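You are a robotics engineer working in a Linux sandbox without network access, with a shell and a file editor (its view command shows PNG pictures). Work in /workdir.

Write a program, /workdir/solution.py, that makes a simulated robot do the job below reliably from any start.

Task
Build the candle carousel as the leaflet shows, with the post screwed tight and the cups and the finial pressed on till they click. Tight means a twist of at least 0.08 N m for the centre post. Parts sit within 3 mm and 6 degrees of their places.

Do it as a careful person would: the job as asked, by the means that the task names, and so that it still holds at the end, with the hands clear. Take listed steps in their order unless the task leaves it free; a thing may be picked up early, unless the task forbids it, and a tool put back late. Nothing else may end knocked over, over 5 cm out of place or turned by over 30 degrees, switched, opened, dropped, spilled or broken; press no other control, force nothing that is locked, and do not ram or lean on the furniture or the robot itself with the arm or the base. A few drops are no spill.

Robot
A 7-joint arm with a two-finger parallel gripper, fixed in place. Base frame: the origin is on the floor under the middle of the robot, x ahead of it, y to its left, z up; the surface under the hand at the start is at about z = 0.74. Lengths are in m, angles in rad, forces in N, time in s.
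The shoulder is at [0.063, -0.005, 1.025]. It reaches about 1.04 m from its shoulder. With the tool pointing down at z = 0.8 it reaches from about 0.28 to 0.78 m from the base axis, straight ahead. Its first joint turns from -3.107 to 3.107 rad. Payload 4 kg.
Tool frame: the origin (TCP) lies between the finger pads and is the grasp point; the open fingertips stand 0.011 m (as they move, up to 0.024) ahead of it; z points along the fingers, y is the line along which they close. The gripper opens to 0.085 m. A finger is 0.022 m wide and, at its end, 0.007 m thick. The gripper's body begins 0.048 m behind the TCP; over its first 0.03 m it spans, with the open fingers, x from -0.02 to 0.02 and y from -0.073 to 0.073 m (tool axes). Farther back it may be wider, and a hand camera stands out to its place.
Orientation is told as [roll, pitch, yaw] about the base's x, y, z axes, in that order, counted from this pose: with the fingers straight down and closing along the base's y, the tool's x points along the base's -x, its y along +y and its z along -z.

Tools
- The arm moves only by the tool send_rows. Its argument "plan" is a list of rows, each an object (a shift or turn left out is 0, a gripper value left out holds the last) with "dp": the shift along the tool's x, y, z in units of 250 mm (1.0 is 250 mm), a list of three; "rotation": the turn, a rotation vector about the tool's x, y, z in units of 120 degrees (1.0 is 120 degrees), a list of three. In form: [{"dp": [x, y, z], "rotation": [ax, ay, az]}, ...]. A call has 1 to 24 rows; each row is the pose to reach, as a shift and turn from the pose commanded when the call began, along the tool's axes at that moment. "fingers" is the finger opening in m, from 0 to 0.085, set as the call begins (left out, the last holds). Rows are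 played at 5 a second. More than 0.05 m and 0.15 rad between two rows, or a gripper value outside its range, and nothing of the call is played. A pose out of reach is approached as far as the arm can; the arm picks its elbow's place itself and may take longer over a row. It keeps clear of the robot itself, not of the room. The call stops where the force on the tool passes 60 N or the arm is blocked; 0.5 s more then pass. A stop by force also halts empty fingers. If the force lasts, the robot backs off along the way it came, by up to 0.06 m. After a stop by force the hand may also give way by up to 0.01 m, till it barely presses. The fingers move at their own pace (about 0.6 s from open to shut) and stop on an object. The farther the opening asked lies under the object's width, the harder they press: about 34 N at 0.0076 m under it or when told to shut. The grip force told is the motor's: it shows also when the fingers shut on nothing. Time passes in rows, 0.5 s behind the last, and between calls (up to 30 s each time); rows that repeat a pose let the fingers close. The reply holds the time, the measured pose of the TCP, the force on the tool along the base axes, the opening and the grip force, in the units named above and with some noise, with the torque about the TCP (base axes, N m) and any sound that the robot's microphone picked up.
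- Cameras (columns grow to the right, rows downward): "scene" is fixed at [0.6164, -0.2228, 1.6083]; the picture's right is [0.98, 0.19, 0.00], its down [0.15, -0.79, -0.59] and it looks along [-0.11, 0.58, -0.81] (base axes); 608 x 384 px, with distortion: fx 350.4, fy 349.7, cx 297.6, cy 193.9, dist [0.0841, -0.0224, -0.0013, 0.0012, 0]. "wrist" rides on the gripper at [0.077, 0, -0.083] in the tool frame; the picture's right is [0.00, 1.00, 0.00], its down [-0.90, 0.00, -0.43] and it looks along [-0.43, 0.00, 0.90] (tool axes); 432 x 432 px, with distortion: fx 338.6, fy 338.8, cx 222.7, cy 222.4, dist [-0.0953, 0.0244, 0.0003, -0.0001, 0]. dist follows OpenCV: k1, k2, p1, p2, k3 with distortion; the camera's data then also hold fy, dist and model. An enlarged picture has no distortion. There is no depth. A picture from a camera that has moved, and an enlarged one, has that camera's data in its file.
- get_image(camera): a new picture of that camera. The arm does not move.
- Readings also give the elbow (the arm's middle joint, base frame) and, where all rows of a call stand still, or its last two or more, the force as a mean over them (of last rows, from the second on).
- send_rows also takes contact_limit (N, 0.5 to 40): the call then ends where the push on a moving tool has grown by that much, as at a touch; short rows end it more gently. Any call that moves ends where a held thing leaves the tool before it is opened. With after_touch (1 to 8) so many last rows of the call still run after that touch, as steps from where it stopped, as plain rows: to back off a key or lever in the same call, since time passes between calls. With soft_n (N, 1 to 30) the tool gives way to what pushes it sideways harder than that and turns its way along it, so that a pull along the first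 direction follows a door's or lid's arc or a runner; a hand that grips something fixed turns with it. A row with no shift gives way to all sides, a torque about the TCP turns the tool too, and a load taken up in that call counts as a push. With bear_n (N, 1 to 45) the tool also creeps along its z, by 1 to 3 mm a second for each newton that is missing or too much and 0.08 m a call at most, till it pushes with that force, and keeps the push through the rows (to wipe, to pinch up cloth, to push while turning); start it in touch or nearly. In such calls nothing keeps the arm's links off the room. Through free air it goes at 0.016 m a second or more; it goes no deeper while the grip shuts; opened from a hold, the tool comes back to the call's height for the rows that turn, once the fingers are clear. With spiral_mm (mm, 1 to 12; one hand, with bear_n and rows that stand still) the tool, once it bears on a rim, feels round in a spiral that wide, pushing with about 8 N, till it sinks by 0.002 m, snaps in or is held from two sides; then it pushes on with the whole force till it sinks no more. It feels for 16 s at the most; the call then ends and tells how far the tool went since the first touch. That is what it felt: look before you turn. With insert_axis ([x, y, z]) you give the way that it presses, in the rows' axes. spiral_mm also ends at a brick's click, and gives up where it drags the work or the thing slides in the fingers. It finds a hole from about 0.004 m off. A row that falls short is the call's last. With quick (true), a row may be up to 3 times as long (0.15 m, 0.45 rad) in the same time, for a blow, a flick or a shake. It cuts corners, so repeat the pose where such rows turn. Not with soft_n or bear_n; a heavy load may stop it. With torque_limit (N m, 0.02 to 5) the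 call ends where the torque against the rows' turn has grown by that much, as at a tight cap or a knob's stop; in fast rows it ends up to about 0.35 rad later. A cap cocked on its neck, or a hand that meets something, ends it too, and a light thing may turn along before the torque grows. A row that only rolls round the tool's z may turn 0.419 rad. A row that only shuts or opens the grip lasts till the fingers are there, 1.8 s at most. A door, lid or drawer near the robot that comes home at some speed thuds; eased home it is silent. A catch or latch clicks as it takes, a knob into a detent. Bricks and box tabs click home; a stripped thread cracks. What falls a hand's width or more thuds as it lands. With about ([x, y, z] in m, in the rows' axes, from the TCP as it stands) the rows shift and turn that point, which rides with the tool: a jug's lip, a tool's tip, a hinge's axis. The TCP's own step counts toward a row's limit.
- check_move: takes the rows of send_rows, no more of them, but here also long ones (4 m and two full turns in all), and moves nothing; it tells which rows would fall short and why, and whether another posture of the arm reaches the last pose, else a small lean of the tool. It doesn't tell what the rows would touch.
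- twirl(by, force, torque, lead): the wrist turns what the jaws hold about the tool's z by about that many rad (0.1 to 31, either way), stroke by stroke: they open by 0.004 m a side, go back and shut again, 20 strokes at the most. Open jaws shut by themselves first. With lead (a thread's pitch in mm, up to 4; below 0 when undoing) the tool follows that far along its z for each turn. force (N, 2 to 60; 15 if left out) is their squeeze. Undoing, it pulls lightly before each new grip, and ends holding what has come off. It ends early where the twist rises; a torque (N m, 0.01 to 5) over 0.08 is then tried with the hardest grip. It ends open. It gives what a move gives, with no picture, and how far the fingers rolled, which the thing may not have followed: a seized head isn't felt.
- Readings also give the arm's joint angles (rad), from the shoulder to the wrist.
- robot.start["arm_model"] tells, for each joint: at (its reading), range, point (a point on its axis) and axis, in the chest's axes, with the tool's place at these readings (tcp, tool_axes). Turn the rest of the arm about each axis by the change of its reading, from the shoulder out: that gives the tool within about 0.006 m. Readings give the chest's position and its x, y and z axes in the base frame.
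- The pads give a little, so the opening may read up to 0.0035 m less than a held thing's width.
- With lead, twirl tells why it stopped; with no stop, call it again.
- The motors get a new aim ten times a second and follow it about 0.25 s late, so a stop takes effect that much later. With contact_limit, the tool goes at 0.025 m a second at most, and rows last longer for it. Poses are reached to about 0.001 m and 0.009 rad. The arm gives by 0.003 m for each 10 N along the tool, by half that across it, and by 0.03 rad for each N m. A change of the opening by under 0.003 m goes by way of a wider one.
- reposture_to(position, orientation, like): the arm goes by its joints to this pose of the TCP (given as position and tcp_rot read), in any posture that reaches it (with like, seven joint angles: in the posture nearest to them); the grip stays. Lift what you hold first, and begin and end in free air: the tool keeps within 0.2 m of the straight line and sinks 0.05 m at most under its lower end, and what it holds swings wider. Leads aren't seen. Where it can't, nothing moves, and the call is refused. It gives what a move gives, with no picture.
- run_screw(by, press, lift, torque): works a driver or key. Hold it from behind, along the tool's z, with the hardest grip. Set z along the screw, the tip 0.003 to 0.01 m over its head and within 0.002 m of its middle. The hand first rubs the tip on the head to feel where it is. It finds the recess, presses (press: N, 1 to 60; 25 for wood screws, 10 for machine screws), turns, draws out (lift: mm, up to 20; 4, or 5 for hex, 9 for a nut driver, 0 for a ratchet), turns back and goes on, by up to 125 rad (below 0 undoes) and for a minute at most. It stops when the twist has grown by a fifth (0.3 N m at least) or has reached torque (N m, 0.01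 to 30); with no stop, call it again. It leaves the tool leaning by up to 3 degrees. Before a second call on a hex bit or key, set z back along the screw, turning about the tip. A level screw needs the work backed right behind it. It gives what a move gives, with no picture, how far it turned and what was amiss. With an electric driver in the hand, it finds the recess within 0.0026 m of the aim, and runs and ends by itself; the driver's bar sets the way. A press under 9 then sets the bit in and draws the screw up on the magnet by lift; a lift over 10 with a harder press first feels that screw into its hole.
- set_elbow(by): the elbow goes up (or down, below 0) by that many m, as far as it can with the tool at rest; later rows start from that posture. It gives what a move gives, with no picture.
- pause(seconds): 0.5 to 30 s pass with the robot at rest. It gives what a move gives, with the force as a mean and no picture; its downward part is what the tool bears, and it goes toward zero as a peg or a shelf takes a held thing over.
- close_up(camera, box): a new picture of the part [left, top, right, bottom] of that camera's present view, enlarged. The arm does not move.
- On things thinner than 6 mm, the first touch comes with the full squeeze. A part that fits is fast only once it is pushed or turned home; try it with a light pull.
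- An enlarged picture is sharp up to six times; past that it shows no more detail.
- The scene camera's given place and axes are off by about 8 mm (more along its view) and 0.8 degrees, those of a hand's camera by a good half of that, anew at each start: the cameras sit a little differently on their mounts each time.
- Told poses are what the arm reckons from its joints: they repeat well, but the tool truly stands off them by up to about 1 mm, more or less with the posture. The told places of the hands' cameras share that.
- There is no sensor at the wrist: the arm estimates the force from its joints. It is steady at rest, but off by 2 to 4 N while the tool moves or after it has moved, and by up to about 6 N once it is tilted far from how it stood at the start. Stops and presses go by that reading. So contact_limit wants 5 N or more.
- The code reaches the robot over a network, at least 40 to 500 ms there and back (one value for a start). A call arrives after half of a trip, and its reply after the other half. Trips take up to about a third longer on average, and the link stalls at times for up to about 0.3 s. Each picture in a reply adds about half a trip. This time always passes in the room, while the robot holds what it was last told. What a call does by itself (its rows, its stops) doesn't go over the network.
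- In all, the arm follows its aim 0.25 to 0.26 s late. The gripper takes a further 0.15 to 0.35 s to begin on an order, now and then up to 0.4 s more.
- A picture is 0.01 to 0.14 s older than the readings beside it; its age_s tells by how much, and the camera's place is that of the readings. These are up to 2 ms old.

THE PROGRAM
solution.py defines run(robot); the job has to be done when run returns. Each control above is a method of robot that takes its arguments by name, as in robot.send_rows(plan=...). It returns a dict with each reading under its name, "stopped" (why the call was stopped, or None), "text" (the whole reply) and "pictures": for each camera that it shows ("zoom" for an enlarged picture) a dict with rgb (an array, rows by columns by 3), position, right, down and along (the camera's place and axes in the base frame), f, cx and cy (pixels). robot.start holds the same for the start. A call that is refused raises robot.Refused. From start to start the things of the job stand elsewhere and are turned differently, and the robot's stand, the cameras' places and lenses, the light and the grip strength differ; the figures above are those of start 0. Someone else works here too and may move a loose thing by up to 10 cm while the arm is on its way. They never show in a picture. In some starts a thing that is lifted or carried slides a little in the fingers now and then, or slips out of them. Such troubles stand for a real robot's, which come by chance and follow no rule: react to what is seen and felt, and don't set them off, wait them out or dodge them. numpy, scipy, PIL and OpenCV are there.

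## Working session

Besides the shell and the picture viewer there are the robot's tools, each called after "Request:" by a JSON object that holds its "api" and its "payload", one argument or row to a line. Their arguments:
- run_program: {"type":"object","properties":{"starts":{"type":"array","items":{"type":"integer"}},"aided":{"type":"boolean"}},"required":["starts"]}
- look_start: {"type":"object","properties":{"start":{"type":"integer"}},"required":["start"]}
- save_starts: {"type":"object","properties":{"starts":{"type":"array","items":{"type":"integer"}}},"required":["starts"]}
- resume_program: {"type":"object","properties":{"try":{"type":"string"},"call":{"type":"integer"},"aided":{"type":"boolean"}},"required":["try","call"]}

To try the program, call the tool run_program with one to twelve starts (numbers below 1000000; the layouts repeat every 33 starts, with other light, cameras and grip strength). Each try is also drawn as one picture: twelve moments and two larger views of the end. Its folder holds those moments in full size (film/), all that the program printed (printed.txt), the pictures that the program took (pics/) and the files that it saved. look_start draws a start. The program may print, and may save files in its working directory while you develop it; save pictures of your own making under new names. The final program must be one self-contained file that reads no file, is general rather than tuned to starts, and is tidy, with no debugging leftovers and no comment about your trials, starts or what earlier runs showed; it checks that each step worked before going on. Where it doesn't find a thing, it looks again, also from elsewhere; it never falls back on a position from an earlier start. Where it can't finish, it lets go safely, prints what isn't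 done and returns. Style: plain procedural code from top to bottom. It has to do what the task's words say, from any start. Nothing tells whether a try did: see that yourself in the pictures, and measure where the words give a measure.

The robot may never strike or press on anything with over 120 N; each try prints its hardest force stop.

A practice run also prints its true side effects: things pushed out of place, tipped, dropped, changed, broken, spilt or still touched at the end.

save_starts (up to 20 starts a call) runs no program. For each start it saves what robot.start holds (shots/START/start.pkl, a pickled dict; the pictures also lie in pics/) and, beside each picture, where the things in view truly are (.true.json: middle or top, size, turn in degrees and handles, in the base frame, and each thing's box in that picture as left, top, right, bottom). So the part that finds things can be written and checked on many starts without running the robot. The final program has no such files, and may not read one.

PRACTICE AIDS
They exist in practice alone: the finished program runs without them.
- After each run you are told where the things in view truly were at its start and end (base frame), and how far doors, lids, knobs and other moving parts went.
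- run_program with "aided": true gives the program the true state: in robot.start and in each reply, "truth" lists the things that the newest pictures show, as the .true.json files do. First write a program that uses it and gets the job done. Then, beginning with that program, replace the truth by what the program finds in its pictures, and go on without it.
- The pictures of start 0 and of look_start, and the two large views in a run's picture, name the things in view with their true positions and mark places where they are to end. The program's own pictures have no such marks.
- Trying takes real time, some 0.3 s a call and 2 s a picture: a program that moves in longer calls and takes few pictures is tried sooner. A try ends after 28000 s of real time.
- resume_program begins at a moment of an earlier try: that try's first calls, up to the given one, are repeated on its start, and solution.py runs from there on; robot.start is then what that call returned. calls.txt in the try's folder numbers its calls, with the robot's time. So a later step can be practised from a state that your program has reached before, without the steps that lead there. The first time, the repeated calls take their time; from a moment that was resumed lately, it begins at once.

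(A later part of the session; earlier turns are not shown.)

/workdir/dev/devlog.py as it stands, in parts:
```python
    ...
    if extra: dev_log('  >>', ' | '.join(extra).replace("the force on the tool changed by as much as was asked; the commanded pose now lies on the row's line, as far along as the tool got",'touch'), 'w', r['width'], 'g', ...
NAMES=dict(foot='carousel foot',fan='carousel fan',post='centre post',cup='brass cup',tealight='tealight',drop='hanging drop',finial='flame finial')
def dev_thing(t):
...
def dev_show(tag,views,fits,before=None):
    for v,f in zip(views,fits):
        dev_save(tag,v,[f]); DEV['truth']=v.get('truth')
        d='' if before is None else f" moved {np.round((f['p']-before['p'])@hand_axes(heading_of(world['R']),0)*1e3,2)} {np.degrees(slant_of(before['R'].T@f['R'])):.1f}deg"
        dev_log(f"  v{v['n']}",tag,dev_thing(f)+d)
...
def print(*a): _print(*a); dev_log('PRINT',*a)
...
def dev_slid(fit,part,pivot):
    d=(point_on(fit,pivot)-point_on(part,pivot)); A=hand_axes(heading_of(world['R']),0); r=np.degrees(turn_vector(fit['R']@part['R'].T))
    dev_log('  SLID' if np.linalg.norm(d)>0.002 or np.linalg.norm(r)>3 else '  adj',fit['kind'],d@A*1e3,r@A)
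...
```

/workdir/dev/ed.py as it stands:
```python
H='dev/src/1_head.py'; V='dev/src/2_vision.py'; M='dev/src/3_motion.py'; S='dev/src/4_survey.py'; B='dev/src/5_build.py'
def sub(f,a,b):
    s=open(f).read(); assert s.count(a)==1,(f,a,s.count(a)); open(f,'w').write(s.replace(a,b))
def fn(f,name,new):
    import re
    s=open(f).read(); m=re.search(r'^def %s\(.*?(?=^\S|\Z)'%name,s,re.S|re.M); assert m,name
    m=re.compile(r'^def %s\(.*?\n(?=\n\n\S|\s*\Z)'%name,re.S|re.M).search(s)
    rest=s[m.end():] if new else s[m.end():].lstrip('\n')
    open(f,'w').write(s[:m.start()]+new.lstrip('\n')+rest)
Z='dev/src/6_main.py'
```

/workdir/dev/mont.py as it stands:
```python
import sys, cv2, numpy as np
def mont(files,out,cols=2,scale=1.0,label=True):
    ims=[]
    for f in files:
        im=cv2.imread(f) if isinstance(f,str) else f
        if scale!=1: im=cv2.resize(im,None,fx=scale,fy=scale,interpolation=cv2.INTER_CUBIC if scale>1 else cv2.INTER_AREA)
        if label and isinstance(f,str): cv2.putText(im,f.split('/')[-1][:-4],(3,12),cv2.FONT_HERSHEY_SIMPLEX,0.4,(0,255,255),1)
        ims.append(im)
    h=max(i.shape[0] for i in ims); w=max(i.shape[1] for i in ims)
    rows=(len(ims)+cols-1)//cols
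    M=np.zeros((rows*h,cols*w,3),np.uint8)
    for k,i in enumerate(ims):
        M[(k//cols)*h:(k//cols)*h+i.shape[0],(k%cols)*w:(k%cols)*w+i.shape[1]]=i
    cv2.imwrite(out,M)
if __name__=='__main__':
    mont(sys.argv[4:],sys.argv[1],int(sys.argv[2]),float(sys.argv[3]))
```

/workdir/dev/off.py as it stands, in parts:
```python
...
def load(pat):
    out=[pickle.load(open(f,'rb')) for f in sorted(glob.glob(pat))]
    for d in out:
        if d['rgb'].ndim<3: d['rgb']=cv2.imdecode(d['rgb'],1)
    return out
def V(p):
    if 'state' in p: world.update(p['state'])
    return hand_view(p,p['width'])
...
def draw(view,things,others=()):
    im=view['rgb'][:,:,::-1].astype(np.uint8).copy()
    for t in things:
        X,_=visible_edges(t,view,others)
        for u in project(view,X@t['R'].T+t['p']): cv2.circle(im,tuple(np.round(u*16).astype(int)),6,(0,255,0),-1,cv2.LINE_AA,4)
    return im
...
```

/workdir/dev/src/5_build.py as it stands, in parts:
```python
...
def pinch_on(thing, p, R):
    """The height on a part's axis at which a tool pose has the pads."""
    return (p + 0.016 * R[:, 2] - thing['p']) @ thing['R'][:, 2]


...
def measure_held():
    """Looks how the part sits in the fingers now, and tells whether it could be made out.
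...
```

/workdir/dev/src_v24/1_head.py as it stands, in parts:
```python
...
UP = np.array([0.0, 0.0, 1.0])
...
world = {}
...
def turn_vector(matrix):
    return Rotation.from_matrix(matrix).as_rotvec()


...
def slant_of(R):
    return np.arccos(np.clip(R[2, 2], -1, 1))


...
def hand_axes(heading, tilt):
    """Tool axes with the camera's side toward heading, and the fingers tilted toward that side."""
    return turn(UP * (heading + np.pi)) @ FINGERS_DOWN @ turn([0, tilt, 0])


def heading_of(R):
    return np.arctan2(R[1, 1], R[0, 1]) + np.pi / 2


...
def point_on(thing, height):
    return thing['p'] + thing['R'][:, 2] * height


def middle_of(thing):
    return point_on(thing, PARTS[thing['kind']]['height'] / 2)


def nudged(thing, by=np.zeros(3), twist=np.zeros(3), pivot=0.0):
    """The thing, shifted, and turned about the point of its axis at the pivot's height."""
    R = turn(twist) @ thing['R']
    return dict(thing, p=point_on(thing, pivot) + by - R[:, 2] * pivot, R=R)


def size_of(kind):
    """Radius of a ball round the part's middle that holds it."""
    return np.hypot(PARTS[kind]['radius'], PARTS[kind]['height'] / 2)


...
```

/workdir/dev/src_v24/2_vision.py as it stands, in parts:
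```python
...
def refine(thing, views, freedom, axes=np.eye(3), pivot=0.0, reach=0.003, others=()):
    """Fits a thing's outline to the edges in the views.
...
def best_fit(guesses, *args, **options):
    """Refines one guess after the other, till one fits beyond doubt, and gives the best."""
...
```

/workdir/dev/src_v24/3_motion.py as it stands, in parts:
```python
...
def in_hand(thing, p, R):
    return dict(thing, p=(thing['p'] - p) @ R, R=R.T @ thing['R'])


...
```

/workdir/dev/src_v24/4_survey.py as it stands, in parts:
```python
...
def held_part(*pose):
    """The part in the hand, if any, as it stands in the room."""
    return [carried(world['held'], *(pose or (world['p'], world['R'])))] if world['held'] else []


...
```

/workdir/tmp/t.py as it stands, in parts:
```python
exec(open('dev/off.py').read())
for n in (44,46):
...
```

```bash
cd /workdir && ls runs/0{25,26,27,28,29,30,31,32,33,35,40}_*/v*_in_hand.jpg 2>/dev/null | wc -l; grep -h "SLID" runs/0{25,26,27,28,29,30,31,32,33,35,40}_*/log.txt | wc -l; grep -B3 "SLID" runs/0{31,32,33,35,40}_*/log.txt | grep -v ">>" | grep -v placing | cut -c1-260 | head -120
```

```text
1676
60
runs/031_start106/log.txt-[295 c112]   v38 in hand cup [565.1 200.7 807. ] yaw 41.6 slant 2.0 sc 0.00 m 0.94 |T d [-0.7 -0.9 -1. ] yaw -168.0 tilt 2 moved [-0.87 -0.06 -3.09] 1.8deg
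runs/031_start106/log.txt-[295 c112]   v38 locked cup [565.4 201.1 807.4] yaw 41.5 slant 1.5 sc 0.00 m 0.94 |T d [-0.4 -0.6 -0.6] yaw -168.0 tilt 2 moved [-0.33 -0.07 -3.5 ] 1.3deg
runs/031_start106/log.txt:[295 c112]   SLID cup [-0.   -0.05 -3.5 ] [ 0.06 -1.31  0.18]
--
runs/031_start107/log.txt-[495 c93]   v32 in hand cup [493.2 -52.6 802. ] yaw 40.3 slant 0.3 sc 0.00 m 0.93 |T d [-0.8  0.5 -0. ] yaw -105.0 tilt 0 moved [0.28 0.09 3.15] 0.3deg
runs/031_start107/log.txt-[495 c93]   v32 locked cup [493.  -52.5 801.8] yaw 40.3 slant 0.1 sc 0.00 m 0.93 |T d [-1.   0.5 -0.2] yaw -105.0 tilt 0 moved [0.02 0.09 3.36] 0.1deg
runs/031_start107/log.txt:[495 c93]   SLID cup [0.   0.07 3.36] [-0.1   0.06  0.03]
--
runs/033_start110/log.txt-[1121 c535]   v205 gripped tealight [389.9 584.2 757.4] yaw -72.3 slant 179.5 sc 0.81 m 0.81 |T d [-0.1  2.3 -0.6] yaw 113.0 tilt 180 moved [-1.49 -0.15 -0.11] 0.2deg
runs/033_start110/log.txt-[1121 c535]   held [-1.56  0.06 12.44] [0.64 0.   0.77]
runs/033_start110/log.txt-[1123 c537]   v206 in hand tealight [389.4 580.7 797.8] yaw -24.2 slant 179.9 sc 0.00 m 0.99 |T d [ 0.4 -1.2 -0.2] yaw 113.0 tilt 180 moved [ 3.26  0.02 -0.54] 0.4deg
runs/033_start110/log.txt:[1123 c537]   SLID tealight [ 3.29  0.02 -0.54] [-0.06  0.38 -0.01]
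--
runs/033_start110/log.txt-[1358 c607]   held [10.31  0.08 25.73] [-0.67  0.01 -0.74]
runs/033_start110/log.txt-[1360 c609]   v229 in hand tealight [343.6 466.  798.7] yaw 5.4 slant 89.8 sc 0.00 m 0.93 |T d [ 1.1 -0.8  0.8] yaw -150.0 tilt 90 moved [-0.43  0.52 -0.98] 0.2deg
runs/033_start110/log.txt-[1360 c609]   v229 locked tealight [343.  466.1 795.5] yaw 5.6 slant 89.6 sc 0.00 m 0.93 |T d [ 0.4 -0.7 -2.4] yaw -150.0 tilt 90 moved [-0.   -0.    2.21] 0.1deg
runs/033_start110/log.txt:[1360 c609]   SLID tealight [-0.    0.01  2.22] [ 0.    0.04 -0.06]
runs/033_start110/log.txt-[1360 c609] PRINT set down 0.0175 [0.34 0.44 0.77] -0.7348
runs/033_start110/log.txt-[1364 c611]   v230 in hand tealight [349.3 432.6 780.9] yaw 6.3 slant 0.5 sc 0.00 m 0.98 |T d [ 0.4 -0.4 -0.1] yaw -71.0 tilt 1 moved [ 2.54  0.4  -0.71] 0.2deg
runs/033_start110/log.txt:[1364 c611]   SLID tealight [ 2.5   0.38 -0.71] [-0.08  0.17  0.04]
--
runs/033_start112/log.txt-[938 c384]   held [-12.69   0.18  25.42] [ 0.73 -0.01 -0.68]
runs/033_start112/log.txt-[940 c386]   v150 in hand tealight [570.4  34.3 796.2] yaw -6.9 slant 83.5 sc 0.00 m 0.87 |T d [ 3.3 -0.9 -0.8] yaw 64.0 tilt 90 moved [0.02 1.17 1.11] 6.1deg
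runs/033_start112/log.txt-[940 c386]   v150 locked tealight [570.5  34.7 796.1] yaw -5.7 slant 83.1 sc 0.00 m 0.87 |T d [ 3.3 -0.8 -0.8] yaw 64.0 tilt 90 moved [0.2  1.49 1.17] 7.3deg
runs/033_start112/log.txt:[940 c386]   SLID tealight [-0.   -0.1  -0.02] [ 0.02  4.36 -5.84]
--
runs/033_start112/log.txt-[947 c388] ELBOW now 0.0001 [-0.23  1.09  0.03  1.11 -0.53  1.53  2.53] [563.96  32.04 809.69]
runs/033_start112/log.txt-[947 c389]   v151 in hand tealight [561.1  39.8 784.4] yaw -46.2 slant 6.7 sc 0.00 m 0.99 |T d [ 0.1 -0.1 -0.7] yaw -57.0 tilt 7 moved [-0.95 -0.17 -2.06] 4.0deg
runs/033_start112/log.txt-[947 c389]   v151 locked tealight [560.4  40.8 784.1] yaw -45.2 slant 5.2 sc 0.00 m 0.99 |T d [-0.2  0.3 -0.9] yaw -57.0 tilt 7 moved [ 0.32 -0.26 -1.81] 1.7deg
runs/033_start112/log.txt:[947 c389]   SLID tealight [ 0.    0.08 -1.84] [1.3  1.54 3.88]
--
runs/033_start134/log.txt-[1280 c571] ELBOW now -0.0413 [-0.24  1.09 -0.19  1.25 -0.51  1.4   2.44] [535.3  120.85 807.2 ]
runs/033_start134/log.txt-[1280 c572]   v226 in hand tealight [530.2 130.2 781.7] yaw -30.5 slant 0.9 sc 0.00 m 0.99 |T d [-0.8 -0.9 -0.3] yaw -156.0 tilt 0 moved [ 0.48  0.01 -1.43] 0.9deg
runs/033_start134/log.txt-[1280 c572]   v226 locked tealight [530.6 129.6 782.7] yaw -30.6 slant 1.2 sc 0.00 m 0.99 |T d [-0.5 -1.3  0.7] yaw -156.0 tilt 0 moved [-0.3   0.01 -2.4 ] 1.0deg
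runs/033_start134/log.txt:[1280 c572]   SLID tealight [ 0.   -0.01 -2.39] [-0.06 -1.04  0.2 ]
--
runs/033_start137/log.txt-[865 c396] ELBOW now -0.0299 [ 0.46  1.   -0.12  1.47 -0.67  1.25  2.49] [328.67 394.21 807.4 ]
runs/033_start137/log.txt-[865 c397]   v160 in hand tealight [320.1 399.4 783.6] yaw 24.1 slant 0.8 sc 0.00 m 1.00 |T d [-0.9  0.5 -0.4] yaw -59.0 tilt 1 moved [-0.26  0.16 -3.15] 0.4deg
runs/033_start137/log.txt-[865 c397]   v160 locked tealight [320.6 399.1 783.4] yaw 24.9 slant 3.3 sc 0.00 m 1.00 |T d [-0.8  0.4 -0.6] yaw -59.0 tilt 1 moved [-0.83  0.17 -2.92] 2.9deg
runs/033_start137/log.txt:[865 c397]   SLID tealight [-0.    0.16 -2.89] [-0.01 -2.87 -0.8 ]
--
runs/033_start140/log.txt-[74 c42]   v18 in hand post [534.6 -17.3 761.2] yaw 10.9 slant 2.3 sc 0.00 m 0.83 |T d [0.  1.1 1.2] yaw -67.0 tilt 0 moved [ 1.66 -0.25 18.54] 2.6deg
runs/033_start140/log.txt-[74 c42]   v18 locked post [535.3 -16.2 760.3] yaw 10.9 slant 0.1 sc 0.00 m 0.83 |T d [-0.9 -0.3  0.3] yaw -67.0 tilt 0 moved [ 0.37 -0.27 19.41] 0.2deg
runs/033_start140/log.txt:[74 c42]   SLID post [-0.   -0.22 19.41] [ 0.04  0.24 -0.06]
--
runs/033_start140/log.txt-[487 c185] ELBOW now -0.0147 [-0.08  0.97 -0.04  1.55 -1.06  1.04  2.4 ] [589.49 210.61 810.82]
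runs/033_start140/log.txt-[487 c186]   v81 in hand cup [589.1 230.5 769.4] yaw 61.1 slant 29.3 sc 0.00 m 0.75 |T d [ -0.6   6.6 -12.1] yaw 162.0 tilt 0 moved [10.52 -0.32 10.63] 29.5deg
runs/033_start140/log.txt-[487 c186]   v81 locked cup [589.2 230.6 770.6] yaw 61.0 slant 30.8 sc 0.00 m 0.75 |T d [ -0.6   6.5 -11.1] yaw 162.0 tilt 0 moved [10.66 -0.27  9.45] 31.0deg
runs/033_start140/log.txt:[487 c186]   SLID cup [ 0.    0.12 12.38] [ 0.42 31.02 -2.55]
--
runs/033_start81/log.txt-[767 c346]   held [-12.83   0.12  24.85] [ 0.75 -0.01 -0.66]
runs/033_start81/log.txt-[768 c348]   v139 in hand tealight [392.9 369.3 796.9] yaw 0.4 slant 83.8 sc 0.00 m 0.87 |T d [ 2.3  1.7 -1.2] yaw -77.0 tilt 90 moved [-0.51  0.9   1.34] 6.4deg
runs/033_start81/log.txt-[768 c348]   v139 locked tealight [391.9 370.3 797. ] yaw 5.2 slant 83.9 sc 0.00 m 0.87 |T d [ 1.5  2.  -1.1] yaw -77.0 tilt 90 moved [0.27 2.1  1.21] 9.9deg
runs/033_start81/log.txt:[768 c348]   SLID tealight [-0.   -0.17 -0.15] [ 0.21  5.05 -8.48]
--
runs/033_start81/log.txt-[776 c350] ELBOW now -0.0328 [ 0.35  1.1  -0.16  1.1  -0.47  1.43  2.35] [447.59 365.09 809.31]
runs/033_start81/log.txt-[776 c351]   v140 in hand tealight [440.4 371.2 784.6] yaw -44.5 slant 8.1 sc 0.00 m 0.87 |T d [-0.1  1.1 -0.5] yaw -145.0 tilt 6 moved [ 0.02 -0.58 -1.97] 1.1deg
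runs/033_start81/log.txt-[776 c351]   v140 locked tealight [441.  370.6 784.8] yaw -49.1 slant 7.8 sc 0.00 m 0.87 |T d [ 0.1  0.9 -0.3] yaw -145.0 tilt 6 moved [-0.83 -0.82 -2.12] 3.6deg
runs/033_start81/log.txt:[776 c351]   SLID tealight [-0.   -0.36 -2.16] [ 1.66 -2.62  3.86]
--
runs/033_start83/log.txt-[611 c124] PRINT Trying again: the foot is not to be seen
runs/033_start83/log.txt-[611 c125] PRINT set down 0.0150 [0.48 0.19 0.86] -0.0024
runs/033_start83/log.txt-[614 c127]   v53 in hand post [481.2 185.1 774.2] yaw 168.5 slant 4.0 sc 0.00 m 0.77 |T d [0.9 2.3 3. ] yaw 132.0 tilt 0 moved [ 3.44 -0.72 20.82] 4.2deg
runs/033_start83/log.txt:[614 c127]   SLID post [-3.1  -0.24 21.03] [ 0.25  4.2  -1.72]
--
runs/033_start84/log.txt-[408 c76]   v28 in hand post [465.3 378.7 791.3] yaw 7.5 slant 0.2 sc 0.00 m 0.95 |T d [-1.  -0.2 -1.7] yaw -25.0 tilt 0 moved [-0.53  0.04 16.51] 0.1deg
runs/033_start84/log.txt-[408 c76]   v28 locked post [465.4 378.5 792.2] yaw 7.5 slant 0.1 sc 0.00 m 0.95 |T d [-0.6 -0.7 -0.8] yaw -25.0 tilt 0 moved [-0.28  0.02 15.63] 0.2deg
runs/033_start84/log.txt:[408 c76]   SLID post [-0.    0.15 15.63] [ 0.08 -0.18 -0.03]
--
runs/033_start84/log.txt-[483 c115]   v45 in hand post [502.2 298.9 789.5] yaw 4.4 slant 1.4 sc 0.00 m 0.84 |T d [-0.3  0.6 -0.5] yaw -35.0 tilt 0 moved [ 0.93 -0.49 18.82] 1.6deg
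runs/033_start84/log.txt-[483 c115]   v45 locked post [502.1 299.2 789.6] yaw 4.4 slant 0.2 sc 0.00 m 0.84 |T d [ 0.2 -0.5 -0.4] yaw -35.0 tilt 0 moved [ 0.57 -0.52 18.74] 0.4deg
runs/033_start84/log.txt:[483 c115]   SLID post [-0.   -0.23 18.74] [ 0.19  0.36 -0.49]
--
runs/033_start84/log.txt-[582 c167]   v69 in hand post [498.5 293.1 792.1] yaw 3.6 slant 0.5 sc 0.00 m 0.96 |T d [-1.   0.6 -1.9] yaw -37.0 tilt 0 moved [-0.13 -0.5  16.53] 0.6deg
runs/033_start84/log.txt-[582 c167]   v69 locked post [498.6 292.8 793.2] yaw 3.6 slant 0.2 sc 0.00 m 0.96 |T d [-0.7 -0.2 -0.8] yaw -37.0 tilt 0 moved [ 0.2  -0.52 15.35] 0.3deg
runs/033_start84/log.txt:[582 c167]   SLID post [-0.   -0.06 15.35] [ 0.3   0.13 -0.24]
--
runs/033_start85/log.txt-[724 c282]   v118 in hand cup [627.5 335.6 771.3] yaw -161.8 slant 3.6 sc 0.00 m 0.93 |T d [-0.9  0.2 -0.7] yaw -17.0 tilt 4 moved [ 1.22 -0.27  2.58] 4.0deg
runs/033_start85/log.txt-[724 c282]   v118 locked cup [627.6 335.6 771.2] yaw -162.0 slant 3.5 sc 0.00 m 0.93 |T d [-0.8  0.1 -0.8] yaw -17.0 tilt 4 moved [ 1.11 -0.26  2.69] 3.9deg
runs/033_start85/log.txt:[724 c282]   SLID cup [ 0.   -0.37  2.72] [-0.33  3.84  1.96]
--
runs/033_start85/log.txt-[1018 c445]   held [-0.52  0.38 10.76] [-0.58 -0.01  0.82]
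runs/033_start85/log.txt-[1019 c447]   v182 in hand tealight [880.7 249.7 796.2] yaw -161.9 slant 178.2 sc 0.00 m 1.00 |T d [-1.  -0.4 -1.8] yaw 41.0 tilt 180 moved [-0.53  0.08 -0.07] 1.0deg
runs/033_start85/log.txt-[1019 c447]   v182 locked tealight [880.6 249.7 796.6] yaw -56.2 slant 171.4 sc 0.00 m 1.00 |T d [-0.2  0.3 -1.3] yaw 41.0 tilt 180 moved [-0.6   0.05 -0.44] 8.6deg
runs/033_start85/log.txt:[1019 c447]   SLID tealight [-0.    0.04 -0.48] [ 0.12  8.62 -0.74]
--
runs/033_start85/log.txt-[1168 c513]   v204 in hand tealight [628.3 335.2 815.7] yaw 94.7 slant 0.3 sc 0.00 m 0.99 |T d [-0.7 -0.7 -0.3] yaw 102.0 tilt 0 moved [-0.17 -0.15  4.65] 0.3deg
runs/033_start85/log.txt-[1168 c513]   v204 locked tealight [628.3 335.3 815.8] yaw 94.7 slant 0.2 sc 0.00 m 0.99 |T d [-0.7 -0.7 -0.2] yaw 102.0 tilt 0 moved [-0.06 -0.16  4.54] 0.2deg
runs/033_start85/log.txt:[1168 c513]   SLID tealight [-0.   -0.15  4.54] [ 0.02 -0.22  0.01]
--
runs/035_start114/log.txt-[510 c227] ELBOW now -0.0590 [ 0.59  0.75 -0.31  1.57 -0.33  0.82  1.68] [335.41 464.91 854.43]
runs/035_start114/log.txt-[510 c228]   v85 in hand tealight [333.8 467.1 815. ] yaw 49.0 slant 2.5 sc 0.00 m 0.99 |T d [-0.5  0.4  0. ] yaw 7.0 tilt 2 moved [-1.43  0.1   4.82] 2.6deg
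runs/035_start114/log.txt-[510 c228]   v85 locked tealight [335.2 465.6 814.3] yaw 49.6 slant 9.8 sc 0.00 m 0.99 |T d [ 0.1 -0.3 -0.9] yaw 7.0 tilt 2 moved [-3.48  0.15  5.57] 9.9deg
runs/035_start114/log.txt:[510 c228]   SLID tealight [-0.    0.05  5.87] [-0.18 -9.94 -1.36]
--
runs/035_start117/log.txt-[293 c107] ELBOW now -0.0593 [ 0.18  0.62 -0.3   2.06 -1.24  0.3   2.08] [454.28 319.46 838.34]
runs/035_start117/log.txt-[293 c108]   v36 in hand cup [456.3 326.5 805.7] yaw 51.3 slant 0.3 sc 0.00 m 0.95 |T d [ 0.3 -0.4 -0.3] yaw 47.0 tilt 0 moved [-0.48  0.11 -0.03] 0.1deg
runs/035_start117/log.txt-[293 c108]   v36 locked cup [457.2 329.7 806.7] yaw 51.1 slant 7.9 sc 0.00 m 0.95 |T d [0.7 1.1 0.6] yaw 47.0 tilt 0 moved [ 2.81  0.14 -1.11] 8.3deg
runs/035_start117/log.txt:[293 c108]   SLID cup [-0.    0.11 -0.92] [-0.08  8.29  0.15]
--
runs/035_start132/log.txt-[80 c41]   v13 in hand post [556.9 476.2 813.9] yaw -6.1 slant 5.7 sc 0.00 m 0.68 |T d [ 0.7 -1.  32.6] yaw -46.0 tilt 1 moved [ 6.62 -0.64 -4.62] 5.6deg
runs/035_start132/log.txt-[80 c41]   v13 locked post [556.7 476.6 815.7] yaw -7.3 slant 4.3 sc 0.00 m 0.68 |T d [ 1.3  0.9 34.5] yaw -46.0 tilt 1 moved [ 6.81 -1.02 -6.4 ] 4.2deg
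runs/035_start132/log.txt:[80 c41]   SLID post [-0.   -0.15 -6.14] [ 0.44  4.22 -2.31]
--
runs/035_start132/log.txt-[83 c44]   v15 in hand post [552.2 468.8 775.1] yaw -13.9 slant 5.6 sc 0.00 m 0.83 |T d [2.3 1.4 6.8] yaw -49.0 tilt 5 moved [-12.    -1.32  24.03] 7.4deg
runs/035_start132/log.txt-[83 c44]   v15 locked post [552.5 469.4 777.8] yaw -14.6 slant 5.9 sc 0.00 m 0.83 |T d [2.9 2.1 9.5] yaw -49.0 tilt 5 moved [-11.44  -1.47  21.32] 7.6deg
runs/035_start132/log.txt:[83 c44]   SLID post [-0.    0.01 21.74] [ 0.82 -7.62  4.68]
--
runs/035_start132/log.txt-[95 c52]   v19 in hand post [562.8 464.5 798.1] yaw -101.8 slant 6.5 sc 0.00 m 0.95 |T d [ 1.4  1.2 -1.3] yaw -134.0 tilt 6 moved [10.13  0.73 10.5 ] 6.5deg
runs/035_start132/log.txt-[95 c52]   v19 locked post [562.6 464.7 799.9] yaw -102.1 slant 5.2 sc 0.00 m 0.95 |T d [2.5 0.5 0.6] yaw -134.0 tilt 6 moved [9.83 0.72 8.72] 5.2deg
runs/035_start132/log.txt:[95 c52]   SLID post [-0.   -0.18  9.16] [-0.38  5.19  2.17]
--
runs/035_start82/log.txt-[596 c266]   v100 in hand fan [501.1 276.9 935.8] yaw 37.1 slant 1.2 sc 0.00 m 0.92 |T d [12.5 -5.2 -0.2] yaw -113.0 tilt 0 moved [-0.1   0.09  0.58] 1.0deg
runs/035_start82/log.txt-[596 c266]   v100 locked fan [501.3 276.9 935.1] yaw 37.0 slant 0.1 sc 0.00 m 0.92 |T d [12.3 -5.1 -0.9] yaw -113.0 tilt 0 moved [0.08 0.11 1.36] 0.2deg
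runs/035_start82/log.txt:[596 c266]   SLID fan [-0.    0.11  1.36] [-0.01  0.19  4.68]
--
runs/035_start82/log.txt-[625 c287]   v109 fan fan [501.8 276.5 875.2] yaw 41.6 slant 0.2 sc 0.00 m 0.95 |T d [12.9 -5.6 -0.8] yaw -109.0 tilt 0 moved [0.28 0.14 0.22] 0.2deg
runs/035_start82/log.txt-[628 c289]   v110 in hand finial [500.1 275.7 927. ] yaw 12.7 slant 1.3 sc 0.00 m 0.86 |T d [-2.3  0.5 -2. ] yaw 152.0 tilt 1 moved [-1.84 -0.18  2.18] 1.1deg
runs/035_start82/log.txt:[628 c289]   SLID finial [-2.04 -0.1   2.18] [ 0.36  1.03 -0.78]
--grep: runs/026_*/log.txt: No such file or directory
```

```bash
cd /workdir && grep -n "def held_part" -B2 -A22 dev/src/*.py | head -80; grep -n "def in_hand" -A6 dev/src/*.py
```

```text
dev/src/4_survey.py-5-
dev/src/4_survey.py-6-
dev/src/4_survey.py:7:def held_part(*pose):
dev/src/4_survey.py-8-    """The part in the hand, if any, as it stands in the room."""
dev/src/4_survey.py-9-    return [carried(world['held'], *(pose or (world['p'], world['R'])))] if world['held'] else []
dev/src/4_survey.py-10-
dev/src/4_survey.py-11-
dev/src/4_survey.py-12-def cover_of(grid, views):
dev/src/4_survey.py-13-    """For each table point: 0 if it is hidden, 1 if it is bare, 2 if something unknown covers it."""
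dev/src/4_survey.py-14-    seen, bare = False, False
dev/src/4_survey.py-15-    for view in views:
dev/src/4_survey.py-16-        blocked = view['fingers'].copy()
dev/src/4_survey.py-17-        for thing in all_but(None):
dev/src/4_survey.py-18-            margin = (0.002 if fallen(thing) else 0.006) / pixel_size(view, thing['p'])
dev/src/4_survey.py-19-            blocked |= grow(silhouette(thing, view, thing['kind']), min(margin, 30) + 1)
dev/src/4_survey.py-20-        if world['leaflet']:
dev/src/4_survey.py-21-            blocked |= paint(view, [leaflet_face(2, 2)]) > 0
dev/src/4_survey.py-22-        seen |= lookup(~blocked, project(view, grid))
dev/src/4_survey.py-23-        bare |= lookup(view['colours']['table'] & ~blocked, project(view, grid))
dev/src/4_survey.py-24-    return seen * np.where(bare, 1, 2)
dev/src/4_survey.py-25-
dev/src/4_survey.py-26-
dev/src/4_survey.py-27-def note_cover(views):
dev/src/4_survey.py-28-    cover = cover_of(table_grid(), views)
dev/src/4_survey.py-29-    world['cover'][cover > 0] = cover[cover > 0]
dev/src/3_motion.py:180:def in_hand(thing, p, R):
dev/src/3_motion.py-181-    return dict(thing, p=(thing['p'] - p) @ R, R=R.T @ thing['R'])
dev/src/3_motion.py-182-
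dev/src/3_motion.py-183-
dev/src/3_motion.py-184-def all_but(thing):
dev/src/3_motion.py-185-    return [other for other in world['built'] + world['loose'] if other is not thing]
dev/src/3_motion.py-186-
```

```bash
cd /workdir && cat > dev/t4.py <<'EOF'
import sys,re
exec(open('dev/off.py').read())
part_i=int(sys.argv[1]); tag=sys.argv[2]
if len(sys.argv)>3: exec(open(sys.argv[3]).read())
NAMES=dict(foot='carousel foot',fan='carousel fan',post='centre post',cup='brass cup',tealight='tealight',drop='hanging drop',finial='flame finial')
fs=sorted(f for r in (29,30,31,32,33,35,40) for f in glob.glob(f'runs/{r:03d}_*/v*_in_hand.jpg'))
out=[]
for f in fs[part_i::2]:
    try: d=load(f.replace('_in_hand.jpg','.pkl'))[0]
    except Exception as e: continue
    v=V(d); world['p'],world['R']=v['tool']
    look=lambda *a: v
    if not world['held']: continue
    before=held_part()[0]
    t0=time.process_time(); ok=measure_held(); dt=time.process_time()-t0
    t=held_part()[0]
    T=[x for x in d['truth'] or [] if x['name']==NAMES[t['kind']]]
    if not T: continue
    x=min(T,key=lambda x:np.linalg.norm(x['centre']-middle_of(t)))
    out.append(dict(f=f,kind=t['kind'],ok=ok,d=(middle_of(t)-x['centre'])*1e3,slant=np.degrees(slant_of(t['R'])),tilt=x['tilt'],dt=dt,moved=np.linalg.norm(t['p']-before['p'])*1e3,ht=np.arcsin(world['R'][2,0])))
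pickle.dump(out,open(f'/tmp/mh_{tag}_{part_i}.pkl','wb')); print(len(out))
EOF
time (python3 dev/t4.py 0 old & python3 dev/t4.py 1 old; wait)
```

```text
521
520
real	1m50.871s
user	3m34.431s
sys	0m1.173s
```

```bash
cd /workdir && cat > dev/t5.py <<'EOF'
import sys,pickle,numpy as np
np.set_printoptions(precision=1,suppress=True,linewidth=170)
for tag in sys.argv[1:]:
    o=sum([pickle.load(open(f'/tmp/mh_{tag}_{i}.pkl','rb')) for i in (0,1)],[])
    print('==',tag)
    for k in ('post','cup','tealight','fan','finial','drop'):
        a=[x for x in o if x['kind']==k]
        D=np.array([x['d'] for x in a]); S=np.array([x['slant']-x['tilt'] for x in a])
        print(k,len(a),'xy med',np.median(np.hypot(D[:,0],D[:,1])).round(2),'z med',np.median(D[:,2]).round(2),'z mad',np.median(abs(D[:,2]-np.median(D[:,2]))).round(2),'slant mean',abs(S).mean().round(2),'dt',np.mean([x['dt'] for x in a]).round(2),max(x['dt'] for x in a).__round__(1))
    for x in sorted(o,key=lambda x:x['f']):
        if (x['kind']!='fan' and np.hypot(*x['d'][:2])>2.8) or abs(x['d'][2])>3.5 or abs(x['slant']-x['tilt'])>3 or not x['ok']:
            print('  ',x['f'][5:-12],x['kind'],x['ok'],x['d'],round(x['slant'],1),x['tilt'],'moved',round(x['moved'],1),'ht',round(x['ht'],2))
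EOF
python3 dev/t5.py old
```

```text
== old
post 104 xy med 0.87 z med -0.09 z mad 0.32 slant mean 0.28 dt 0.09 1.1
cup 289 xy med 0.75 z med -0.36 z mad 0.25 slant mean 0.44 dt 0.13 1.1
tealight 298 xy med 0.79 z med -0.17 z mad 0.27 slant mean 0.37 dt 0.04 0.8
fan 68 xy med 15.59 z med -0.36 z mad 0.28 slant mean 0.33 dt 0.19 0.6
finial 68 xy med 0.71 z med -0.2 z mad 0.27 slant mean 0.36 dt 0.08 0.6
drop 214 xy med 0.87 z med -0.03 z mad 0.29 slant mean 0.37 dt 0.59 0.9
   033_start112/v150 tealight True [ 3.2 -0.6 -0.7] 83.3 90 moved 2.0 ht -0.7
   033_start112/v151 tealight True [-0.3  0.9  0.4] 10.0 7 moved 4.2 ht 0.74
   033_start137/v159 tealight True [ 0.8 -2.7 -0.9] 90.2 90 moved 0.7 ht -0.7
   033_start137/v160 tealight True [-0.9  0.4 -0.8] 4.5 1 moved 3.2 ht 0.87
   033_start140/v081 cup True [ -0.5   6.5 -11.1] 30.9 0 moved 14.3 ht 0.89
   033_start81/v139 tealight True [ 1.6  2.  -1.1] 83.5 90 moved 2.6 ht -0.7
   033_start81/v140 tealight True [-0.5  1.3  0.3] 10.0 6 moved 3.3 ht 0.76
   033_start85/v038 post True [-3.3 -0.1 -3. ] 1.2 1 moved 1.6 ht 0.97
   033_start85/v183 tealight True [ 0.5  0.3 -0.2] 178.5 171 moved 1.0 ht 0.46
   035_start114/v087 tealight True [ 0.3 -0.4 -1.5] 0.2 7 moved 0.0 ht 0.62
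   035_start117/v038 cup True [1.1 1.3 1.2] 0.2 8 moved 0.0 ht 0.46
   035_start117/v040 cup True [1.  1.3 1.6] 0.2 8 moved 0.0 ht 0.46
   035_start117/v042 cup True [0.5 1.3 2. ] 0.2 8 moved 0.0 ht 0.46
   035_start132/v015 post True [2.6 1.8 4.2] 6.6 5 moved 29.4 ht 0.41
```

```bash
cd /workdir && grep -n -E "v4[2-8] " runs/040_start84/log.txt | cut -c1-220; grep -n -E "v3[6-9] |v4[0-2] " runs/035_start117/log.txt | cut -c1-220; python3 - <<'EOF'
import pickle
o=sum([pickle.load(open(f'/tmp/mh_old_{i}.pkl','rb')) for i in (0,1)],[])
for x in sorted(o,key=lambda x:x['f']):
    if '040_start84/v04' in x['f'] or '035_start117/v03' in x['f'] or '035_start114/v08' in x['f']: print(x)
EOF
```

```text
120:[350 c127]   v42 near cup [387.1 746.8 739.8] yaw 0.0 slant 0.0 sc 0.96 m 0.95 |T d [-0.9 -0.2 -0.2] yaw -4.0 tilt 0 moved [-0.22  0.19  0.07] 0.1deg
123:[356 c131]   v43 gripped cup [387.2 746.9 739.7] yaw 0.0 slant 0.1 sc 0.96 m 0.92 |T d [ 0.2 -0.1 -0.3] yaw -4.0 tilt 0 moved [ 0.14 -0.05  0.09] 0.1deg
126:[363 c134]   v44 in hand cup [455.9 326.7 803. ] yaw 37.9 slant 7.0 sc 0.00 m 0.96 |T d [ 0.4 -0.7 -0.1] yaw 32.0 tilt 7 moved [0.76 0.16 1.29] 7.0deg
127:[363 c134]   v44 locked cup [455.4 327.6 801. ] yaw 38.3 slant 4.3 sc 0.00 m 0.96 |T d [ 0.1  0.7 -2. ] yaw 32.0 tilt 7 moved [ 1.37 -0.61  3.29] 4.3deg
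129:[363 c135]   v45 seat foot [450.  382.  740.3] yaw 36.7 slant 0.0 sc 0.00 m 0.70 |T d [ 0.  -0.   0.3] yaw -54.0 tilt 0 moved [ 0.36  0.45 -0.06] 0.0deg
131:[366 c137]   v46 in hand cup [456.8 332.5 768.6] yaw 57.1 slant 18.6 sc 0.00 m 0.59 |T d [-0.3  3.7 -9.1] yaw 31.0 tilt 3 moved [ 5.93 -2.3   5.48] 18.8deg
132:[366 c137]   v46 locked cup [456.8 334.  770. ] yaw 60.5 slant 21.2 sc 0.00 m 0.59 |T d [-0.3  4.7 -7.8] yaw 31.0 tilt 3 moved [ 7.3  -2.87  4.06] 21.4deg
134:[366 c138]   v47 seat foot [450.1 381.8 740.3] yaw 36.7 slant 0.0 sc 0.00 m 0.85 |T d [ 0.1 -0.2  0.3] yaw -54.0 tilt 0 moved [-0.13  0.16 -0.05] 0.0deg
111:[293 c108]   v36 in hand cup [456.3 326.5 805.7] yaw 51.3 slant 0.3 sc 0.00 m 0.95 |T d [ 0.3 -0.4 -0.3] yaw 47.0 tilt 0 moved [-0.48  0.11 -0.03] 0.1deg
112:[293 c108]   v36 locked cup [457.2 329.7 806.7] yaw 51.1 slant 7.9 sc 0.00 m 0.95 |T d [0.7 1.1 0.6] yaw 47.0 tilt 0 moved [ 2.81  0.14 -1.11] 8.3deg
114:[293 c109]   v37 seat foot [450.3 381.6 740.5] yaw 36.3 slant 0.0 sc 0.00 m 0.91 |T d [ 0.3 -0.4  0.5] yaw -54.0 tilt 0 moved [-0.81 -0.31  0.11] 0.0deg
116:[298 c112]   v38 in hand cup [455.2 323.2 773.5] yaw 51.3 slant 7.8 sc 0.00 m 0.95 |T d [ 0.6 -0.2  0.4] yaw 47.0 tilt 8 moved [-3.34 -0.27  0.45] 7.9deg
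117:[298 c112]   v38 locked cup [456.  326.4 775.2] yaw 51.3 slant 0.2 sc 0.00 m 0.95 |T d [1.1 1.4 2.2] yaw 47.0 tilt 8 moved [-0.04 -0.26 -1.23] 0.1deg
119:[298 c113]   v39 seat foot [450.4 381.9 740.6] yaw 36.3 slant 0.0 sc 0.00 m 0.89 |T d [ 0.3 -0.1  0.6] yaw -54.0 tilt 0 moved [ 0.26 -0.04  0.02] 0.0deg
126:[306 c118]   v40 in hand cup [455.2 323.1 802.9] yaw 51.0 slant 8.0 sc 0.00 m 0.96 |T d [ 0.6 -0.3 -0.2] yaw 47.0 tilt 8 moved [-3.14 -0.04  1.99] 7.9deg
127:[306 c118]   v40 locked cup [455.9 325.8 804.2] yaw 51.1 slant 1.3 sc 0.00 m 0.96 |T d [1.  1.  1.2] yaw 47.0 tilt 8 moved [-0.37 -0.03  0.72] 1.2deg
128:[306 c119]   v41 seat foot [450.6 382.  740.6] yaw 36.3 slant 0.0 sc 0.00 m 0.87 |T d [0.6 0.  0.6] yaw -54.0 tilt 0 moved [0.23 0.23 0.01] 0.0deg
130:[308 c121]   v42 in hand cup [455.7 323.1 773.3] yaw 51.2 slant 8.0 sc 0.00 m 0.96 |T d [ 0.1 -0.3  0.2] yaw 47.0 tilt 8 moved [-3.34 -0.12  1.45] 7.9deg
131:[308 c121]   v42 locked cup [456.5 326.4 774.9] yaw 51.2 slant 0.1 sc 0.00 m 0.96 |T d [0.5 1.4 1.9] yaw 47.0 tilt 8 moved [ 0.05 -0.12 -0.12] 0.2deg
{'f': 'runs/035_start114/v085_in_hand.jpg', 'kind': 'tealight', 'ok': np.True_, 'd': array([-0.45302404,  0.38914098,  0.05310783]), 'slant': np.float64(3.3106879422942117), 'tilt': 2, 'dt': 0.030062921999999048, 'moved': np.float64(4.852978362772065), 'ht': np.float64(0.45064232914442637)}
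{'f': 'runs/035_start114/v087_in_hand.jpg', 'kind': 'tealight', 'ok': np.True_, 'd': array([ 0.28294299, -0.37314772, -1.50085483]), 'slant': np.float64(0.22363566188939016), 'tilt': 7, 'dt': 0.032299553000001424, 'moved': np.float64(0.0), 'ht': np.float64(0.6187082085904247)}
{'f': 'runs/035_start117/v030_in_hand.jpg', 'kind': 'cup', 'ok': np.True_, 'd': array([0.17589427, 0.34307435, 0.05216382]), 'slant': np.float64(0.1358447570613356), 'tilt': 0, 'dt': 0.07420608099999981, 'moved': np.float64(0.0), 'ht': np.float64(0.0005341101341696372)}
{'f': 'runs/035_start117/v036_in_hand.jpg', 'kind': 'cup', 'ok': np.True_, 'd': array([ 0.32537469, -0.37963859, -0.43488163]), 'slant': np.float64(0.4380194293387565), 'tilt': 0, 'dt': 0.05606310499999978, 'moved': np.float64(0.0), 'ht': np.float64(0.5966136147723834)}
{'f': 'runs/035_start117/v038_in_hand.jpg', 'kind': 'cup', 'ok': np.True_, 'd': array([1.07755616, 1.3426506 , 1.15599844]), 'slant': np.float64(0.18660596492087012), 'tilt': 8, 'dt': 0.061867117999995, 'moved': np.float64(0.0), 'ht': np.float64(0.46105669027977075)}
{'f': 'runs/040_start84/v044_in_hand.jpg', 'kind': 'cup', 'ok': np.True_, 'd': array([ 0.92363234,  0.8711713 , -1.52587127]), 'slant': np.float64(5.975562963106816), 'tilt': 7, 'dt': 0.8125461240000078, 'moved': np.float64(3.363709356821749), 'ht': np.float64(0.449406489047815)}
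{'f': 'runs/040_start84/v046_in_hand.jpg', 'kind': 'cup', 'ok': np.True_, 'd': array([ 0.12883833,  1.02054614, -3.05785808]), 'slant': np.float64(0.11638224390265323), 'tilt': 3, 'dt': 0.5744612390000015, 'moved': np.float64(0.0), 'ht': np.float64(0.3732745693422915)}
```

```bash
cd /workdir && cat > /tmp/e.py <<'EOF'
exec(open('dev/ed.py').read())
fn(B,'measure_held','''
def twist_between(a, b):
    """How far a part has turned, as far as that shows."""
    change = a['R'].T @ b['R']
    return np.linalg.norm(turn_vector(change)) if a['kind'] == 'fan' else slant_of(change)


def measure_held():
    """Looks how the part sits in the fingers now, and tells whether it could be made out.

    One picture tells its distance poorly, so a slide straight down is believed wherever it fits as well.
    """
    kind = world['held']['kind']
    view = look(middle_of(held_part()[0]) - 0.004 * UP, size_of(kind) + 0.014)
    part = held_part()[0]
    pivot = pinch_on(part, world['p'], world['R'])
    axes, reach = hand_axes(heading_of(world['R']), 0), max(0.002, size_of(kind) / 15)
    slides = (0, 0.004, 0.008, 0.013, -0.005) + (0.018, 0.023, 0.028, 0.033) * (kind in ('post', 'fan'))
    shifts = [[-down * UP for down in slides], [aside * axes[:, 0] - 0.002 * UP for aside in (0.002, -0.002)]]
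    guesses = [nudged(part, by, swing * axes[:, 1], pivot)
               for group in shifts for swing in (0, -0.15, 0.15, -0.3, 0.3) for by in group]
    fit = best_fit(guesses, [view], [0.003, 0.0003, 0.005, 0.01, 0.1, 0.1], axes, pivot, reach)
    dev_show('in hand', [view], [fit], part)  #D
    aside = (point_on(fit, pivot) - point_on(part, pivot)) * (1, 1, 0)
    if np.linalg.norm(aside) < 0.003:
        plain = refine(nudged(fit, -aside), [view], [1e-6, 0.0003, 0.005, 0.01, 0.1, 0.1], axes, pivot, 0.002)
        dev_show('locked', [view], [plain], part)  #D
        if plain['match'] > fit['match'] - 0.08 and twist_between(part, plain) < twist_between(part, fit) + 0.015:
            fit = plain
    if fit['match'] > 0.45 and (np.linalg.norm(fit['p'] - part['p']) > 0.001 or twist_between(part, fit) > 0.035):
        world['held'] = in_hand(fit, world['p'], world['R'])
        dev_slid(fit, part, pivot)  #D
    return fit['match'] > 0.45
''')
EOF
python3 /tmp/e.py && time (python3 dev/t4.py 0 new & python3 dev/t4.py 1 new; wait); python3 dev/t5.py new
```

```text
521
520
== new
post 104 xy med 0.87 z med -0.15 z mad 0.32 slant mean 0.28 dt 0.1 1.3
cup 289 xy med 0.73 z med -0.36 z mad 0.25 slant mean 0.24 dt 0.15 1.7
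tealight 298 xy med 0.76 z med -0.17 z mad 0.27 slant mean 0.32 dt 0.04 1.2
fan 68 xy med 15.5 z med -0.36 z mad 0.28 slant mean 0.28 dt 0.19 0.7
finial 68 xy med 0.93 z med -1.17 z mad 0.72 slant mean 0.69 dt 0.09 0.8
drop 214 xy med 0.87 z med -0.03 z mad 0.3 slant mean 0.37 dt 0.86 1.5
   033_start112/v150 tealight True [ 3.3 -0.9 -0.8] 83.5 90 moved 1.6 ht -0.7
   033_start134/v225 tealight True [ 2.5 -2.  -1.1] 85.1 90 moved 2.0 ht -0.7
   033_start137/v159 tealight True [ 0.8 -2.7 -0.9] 90.2 90 moved 0.7 ht -0.7
   033_start81/v139 tealight True [ 2.3  1.7 -1.2] 83.8 90 moved 1.8 ht -0.7
   033_start85/v038 post True [-3.6 -0.2 -1.7] 0.5 1 moved 0.0 ht 0.97
real	2m23.841s
user	4m41.203s
sys	0m1.189s
```

```bash
cd /workdir && cat > /tmp/t6.py <<'EOF'
import sys,re
exec(open('dev/off.py').read())
fs=sorted(f for r in (33,35,40) for f in glob.glob(f'runs/{r:03d}_*/v*_in_hand.jpg'))
_ref=refine; log=[]
def refine(*a,**k):
    r=_ref(*a,**k); log.append(r); return r
for f in fs:
    try: d=load(f.replace('_in_hand.jpg','.pkl'))[0]
    except Exception as e: continue
    if not d['state']['held'] or d['state']['held']['kind']!='finial': continue
    v=V(d); world['p'],world['R']=v['tool']
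    look=lambda *a: v
    before=held_part()[0]; log.clear(); measure_held()
    free=max(log[:-1],key=lambda x:x['match']) if len(log)>1 else log[0]; pl=log[-1]
    print(f[5:-12],len(log),'free %.2f %.1f'%(free['match'],np.degrees(twist_between(before,free))),(free['p']-before['p'])*1e3,'plain %.2f %.1f'%(pl['match'],np.degrees(twist_between(before,pl))),(pl['p']-before['p'])*1e3)
    if '040_start84' in f: cv2.imwrite('/tmp/fin.png',np.hstack([draw(v,[free]),draw(v,[pl])]))
EOF
python3 /tmp/t6.py
```

```text
035_start114/v101 2 free 0.93 1.5 [ 0.1596 -1.1569 -1.8373] plain 0.77 0.6 [-0.0294 -0.1226 -0.0462]
035_start114/v103 2 free 0.90 1.5 [ 0.1406 -1.1171 -1.8111] plain 0.76 0.6 [-0.0076 -0.1167 -0.0361]
035_start115/v103 2 free 0.95 1.4 [-0.9189  0.5002 -1.5852] plain 0.81 0.7 [-0.0331  0.2046  0.0798]
035_start115/v105 2 free 0.93 1.5 [-0.8626  0.4908 -1.5759] plain 0.84 0.5 [0.0186 0.2115 0.0481]
035_start116/v086 2 free 0.86 0.8 [-0.5046  0.0632 -1.1429] plain 0.78 0.1 [ 0.0098 -0.0072  0.0347]
035_start116/v088 2 free 0.89 0.9 [-0.4543  0.0558 -1.1089] plain 0.79 0.2 [0.0378 0.013  0.0503]
035_start117/v080 2 free 0.91 0.9 [-0.3847 -0.5373 -1.1286] plain 0.84 0.1 [-0.0131 -0.0215  0.0007]
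035_start117/v082 2 free 0.91 1.0 [-0.3946 -0.544  -1.1646] plain 0.83 0.1 [-0.009  -0.0154 -0.0086]
035_start118/v087 2 free 0.92 0.9 [-0.5889 -0.3918 -1.1804] plain 0.86 0.5 [-0.18    0.0693  0.0468]
035_start118/v089 2 free 0.93 0.9 [-0.5546 -0.3556 -1.1447] plain 0.88 0.4 [-0.1584  0.0823  0.0137]
035_start132/v118 2 free 0.93 0.9 [-0.6859 -0.1259 -1.3986] plain 0.84 0.6 [-0.1059  0.126   0.0284]
035_start132/v120 2 free 0.94 0.9 [-0.6257 -0.098  -1.3365] plain 0.84 0.5 [-0.0744  0.1236 -0.0153]
035_start133/v078 7 free 0.85 1.1 [-0.2525 -0.847  -1.9502] plain 0.76 0.4 [ 0.1098 -0.0969 -0.007 ]
035_start133/v080 2 free 0.87 1.2 [-0.256  -0.8886 -2.0182] plain 0.76 0.5 [ 0.0943 -0.092  -0.0154]
035_start135/v080 2 free 0.95 1.1 [-0.0474  0.499  -0.747 ] plain 0.92 0.8 [-0.2404  0.0658 -0.0006]
035_start135/v082 2 free 0.93 1.1 [-0.0685  0.4457 -0.6581] plain 0.91 0.9 [-0.2546  0.0701  0.0011]
035_start82/v108 2 free 0.86 1.0 [-1.7075  0.3325 -2.2912] plain 0.73 1.7 [-0.2992  0.304   0.4304]
035_start82/v110 2 free 0.87 1.1 [-1.714   0.3404 -2.3514] plain 0.67 0.3 [ 0.045  -0.0893 -0.1397]
035_start83/v078 2 free 0.85 0.8 [-0.3141 -0.1001 -0.7091] plain 0.81 0.5 [ 0.0211 -0.1579  0.0678]
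035_start83/v080 2 free 0.88 0.9 [-0.3498 -0.1056 -0.8231] plain 0.80 0.5 [ 0.0242 -0.1448  0.0689]
040_start107/v082 2 free 0.87 1.3 [-0.9453  0.3124 -1.5454] plain 0.74 0.6 [-0.0737  0.1138  0.0433]
040_start107/v084 2 free 0.86 1.5 [-0.9133  0.3083 -1.5798] plain 0.75 0.5 [-0.0462  0.1082  0.0078]
040_start116/v080 2 free 0.94 0.7 [-0.3241 -0.0413 -0.7689] plain 0.89 0.2 [ 0.0419 -0.0085  0.0565]
040_start116/v082 2 free 0.95 0.7 [-0.2426 -0.0529 -0.6624] plain 0.88 0.3 [ 0.0661 -0.0204  0.0521]
040_start132/v081 2 free 0.85 1.0 [-0.427   0.5395 -1.3621] plain 0.82 0.7 [0.0721 0.1867 0.0112]
040_start132/v083 2 free 0.87 1.0 [-0.4271  0.5131 -1.3808] plain 0.79 0.7 [ 0.0913  0.2058 -0.0107]
040_start136/v087 2 free 0.86 1.2 [-0.6246 -0.1059 -1.1396] plain 0.81 0.4 [-0.0729  0.1355  0.0473]
040_start136/v089 3 free 0.89 1.3 [-0.6067 -0.0886 -1.2036] plain 0.79 0.4 [-0.0464  0.1596 -0.0022]
040_start138/v078 2 free 0.86 1.0 [-0.5279 -0.7088 -1.4261] plain 0.82 0.4 [-0.0713 -0.0458  0.0899]
040_start138/v080 3 free 0.85 1.0 [-0.5216 -0.7224 -1.4075] plain 0.83 0.4 [-0.0623 -0.062   0.1102]
040_start139/v080 2 free 0.89 0.8 [-0.8198 -0.6212 -1.5223] plain 0.88 0.7 [-0.0604 -0.1854  0.1564]
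040_start139/v082 2 free 0.93 0.8 [-0.7532 -0.5731 -1.4794] plain 0.88 0.6 [-0.016  -0.1792  0.0789]
040_start141/v078 2 free 0.94 1.2 [-0.8837  0.1267 -1.4265] plain 0.84 0.6 [-0.0944  0.1638  0.0452]
040_start141/v080 2 free 0.97 1.2 [-0.8688  0.1164 -1.402 ] plain 0.83 0.6 [-0.0866  0.1497  0.027 ]
040_start142/v082 2 free 0.95 1.9 [-1.0378  0.7532 -0.5232] plain 0.83 0.2 [0.0098 0.0929 1.6796]
040_start142/v084 2 free 0.96 1.3 [-0.4474  0.2949 -0.9791] plain 0.88 0.2 [ 0.022  -0.0289  0.0222]
040_start143/v080 2 free 0.90 1.6 [-1.2107 -0.5798 -1.9597] plain 0.74 1.1 [-0.2041 -0.1019  0.2093]
040_start143/v082 2 free 0.87 1.5 [-1.0464 -0.547  -1.8371] plain 0.70 0.5 [ 0.1472 -0.1893 -0.1538]
040_start144/v090 2 free 0.93 0.8 [ 0.0656  1.0743 -1.7284] plain 0.76 1.0 [ 0.0135  0.2074 -0.1152]
040_start144/v092 2 free 0.98 2.0 [ 0.0296  0.7632 -1.624 ] plain 0.78 0.3 [-0.054  -0.0415 -0.0377]
040_start145/v078 2 free 0.90 1.1 [-0.5461  0.3227 -1.0279] plain 0.85 0.4 [0.0172 0.1633 0.0322]
040_start145/v080 2 free 0.90 1.1 [-0.4844  0.3078 -0.9549] plain 0.87 0.4 [0.0322 0.1438 0.0374]
040_start84/v128 2 free 0.93 1.1 [-0.567  -0.6266 -1.3853] plain 0.85 0.4 [ 0.0403 -0.1018  0.0461]
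040_start84/v130 2 free 0.93 1.0 [-0.5433 -0.5976 -1.3242] plain 0.85 0.4 [ 0.0528 -0.1036  0.0159]
```

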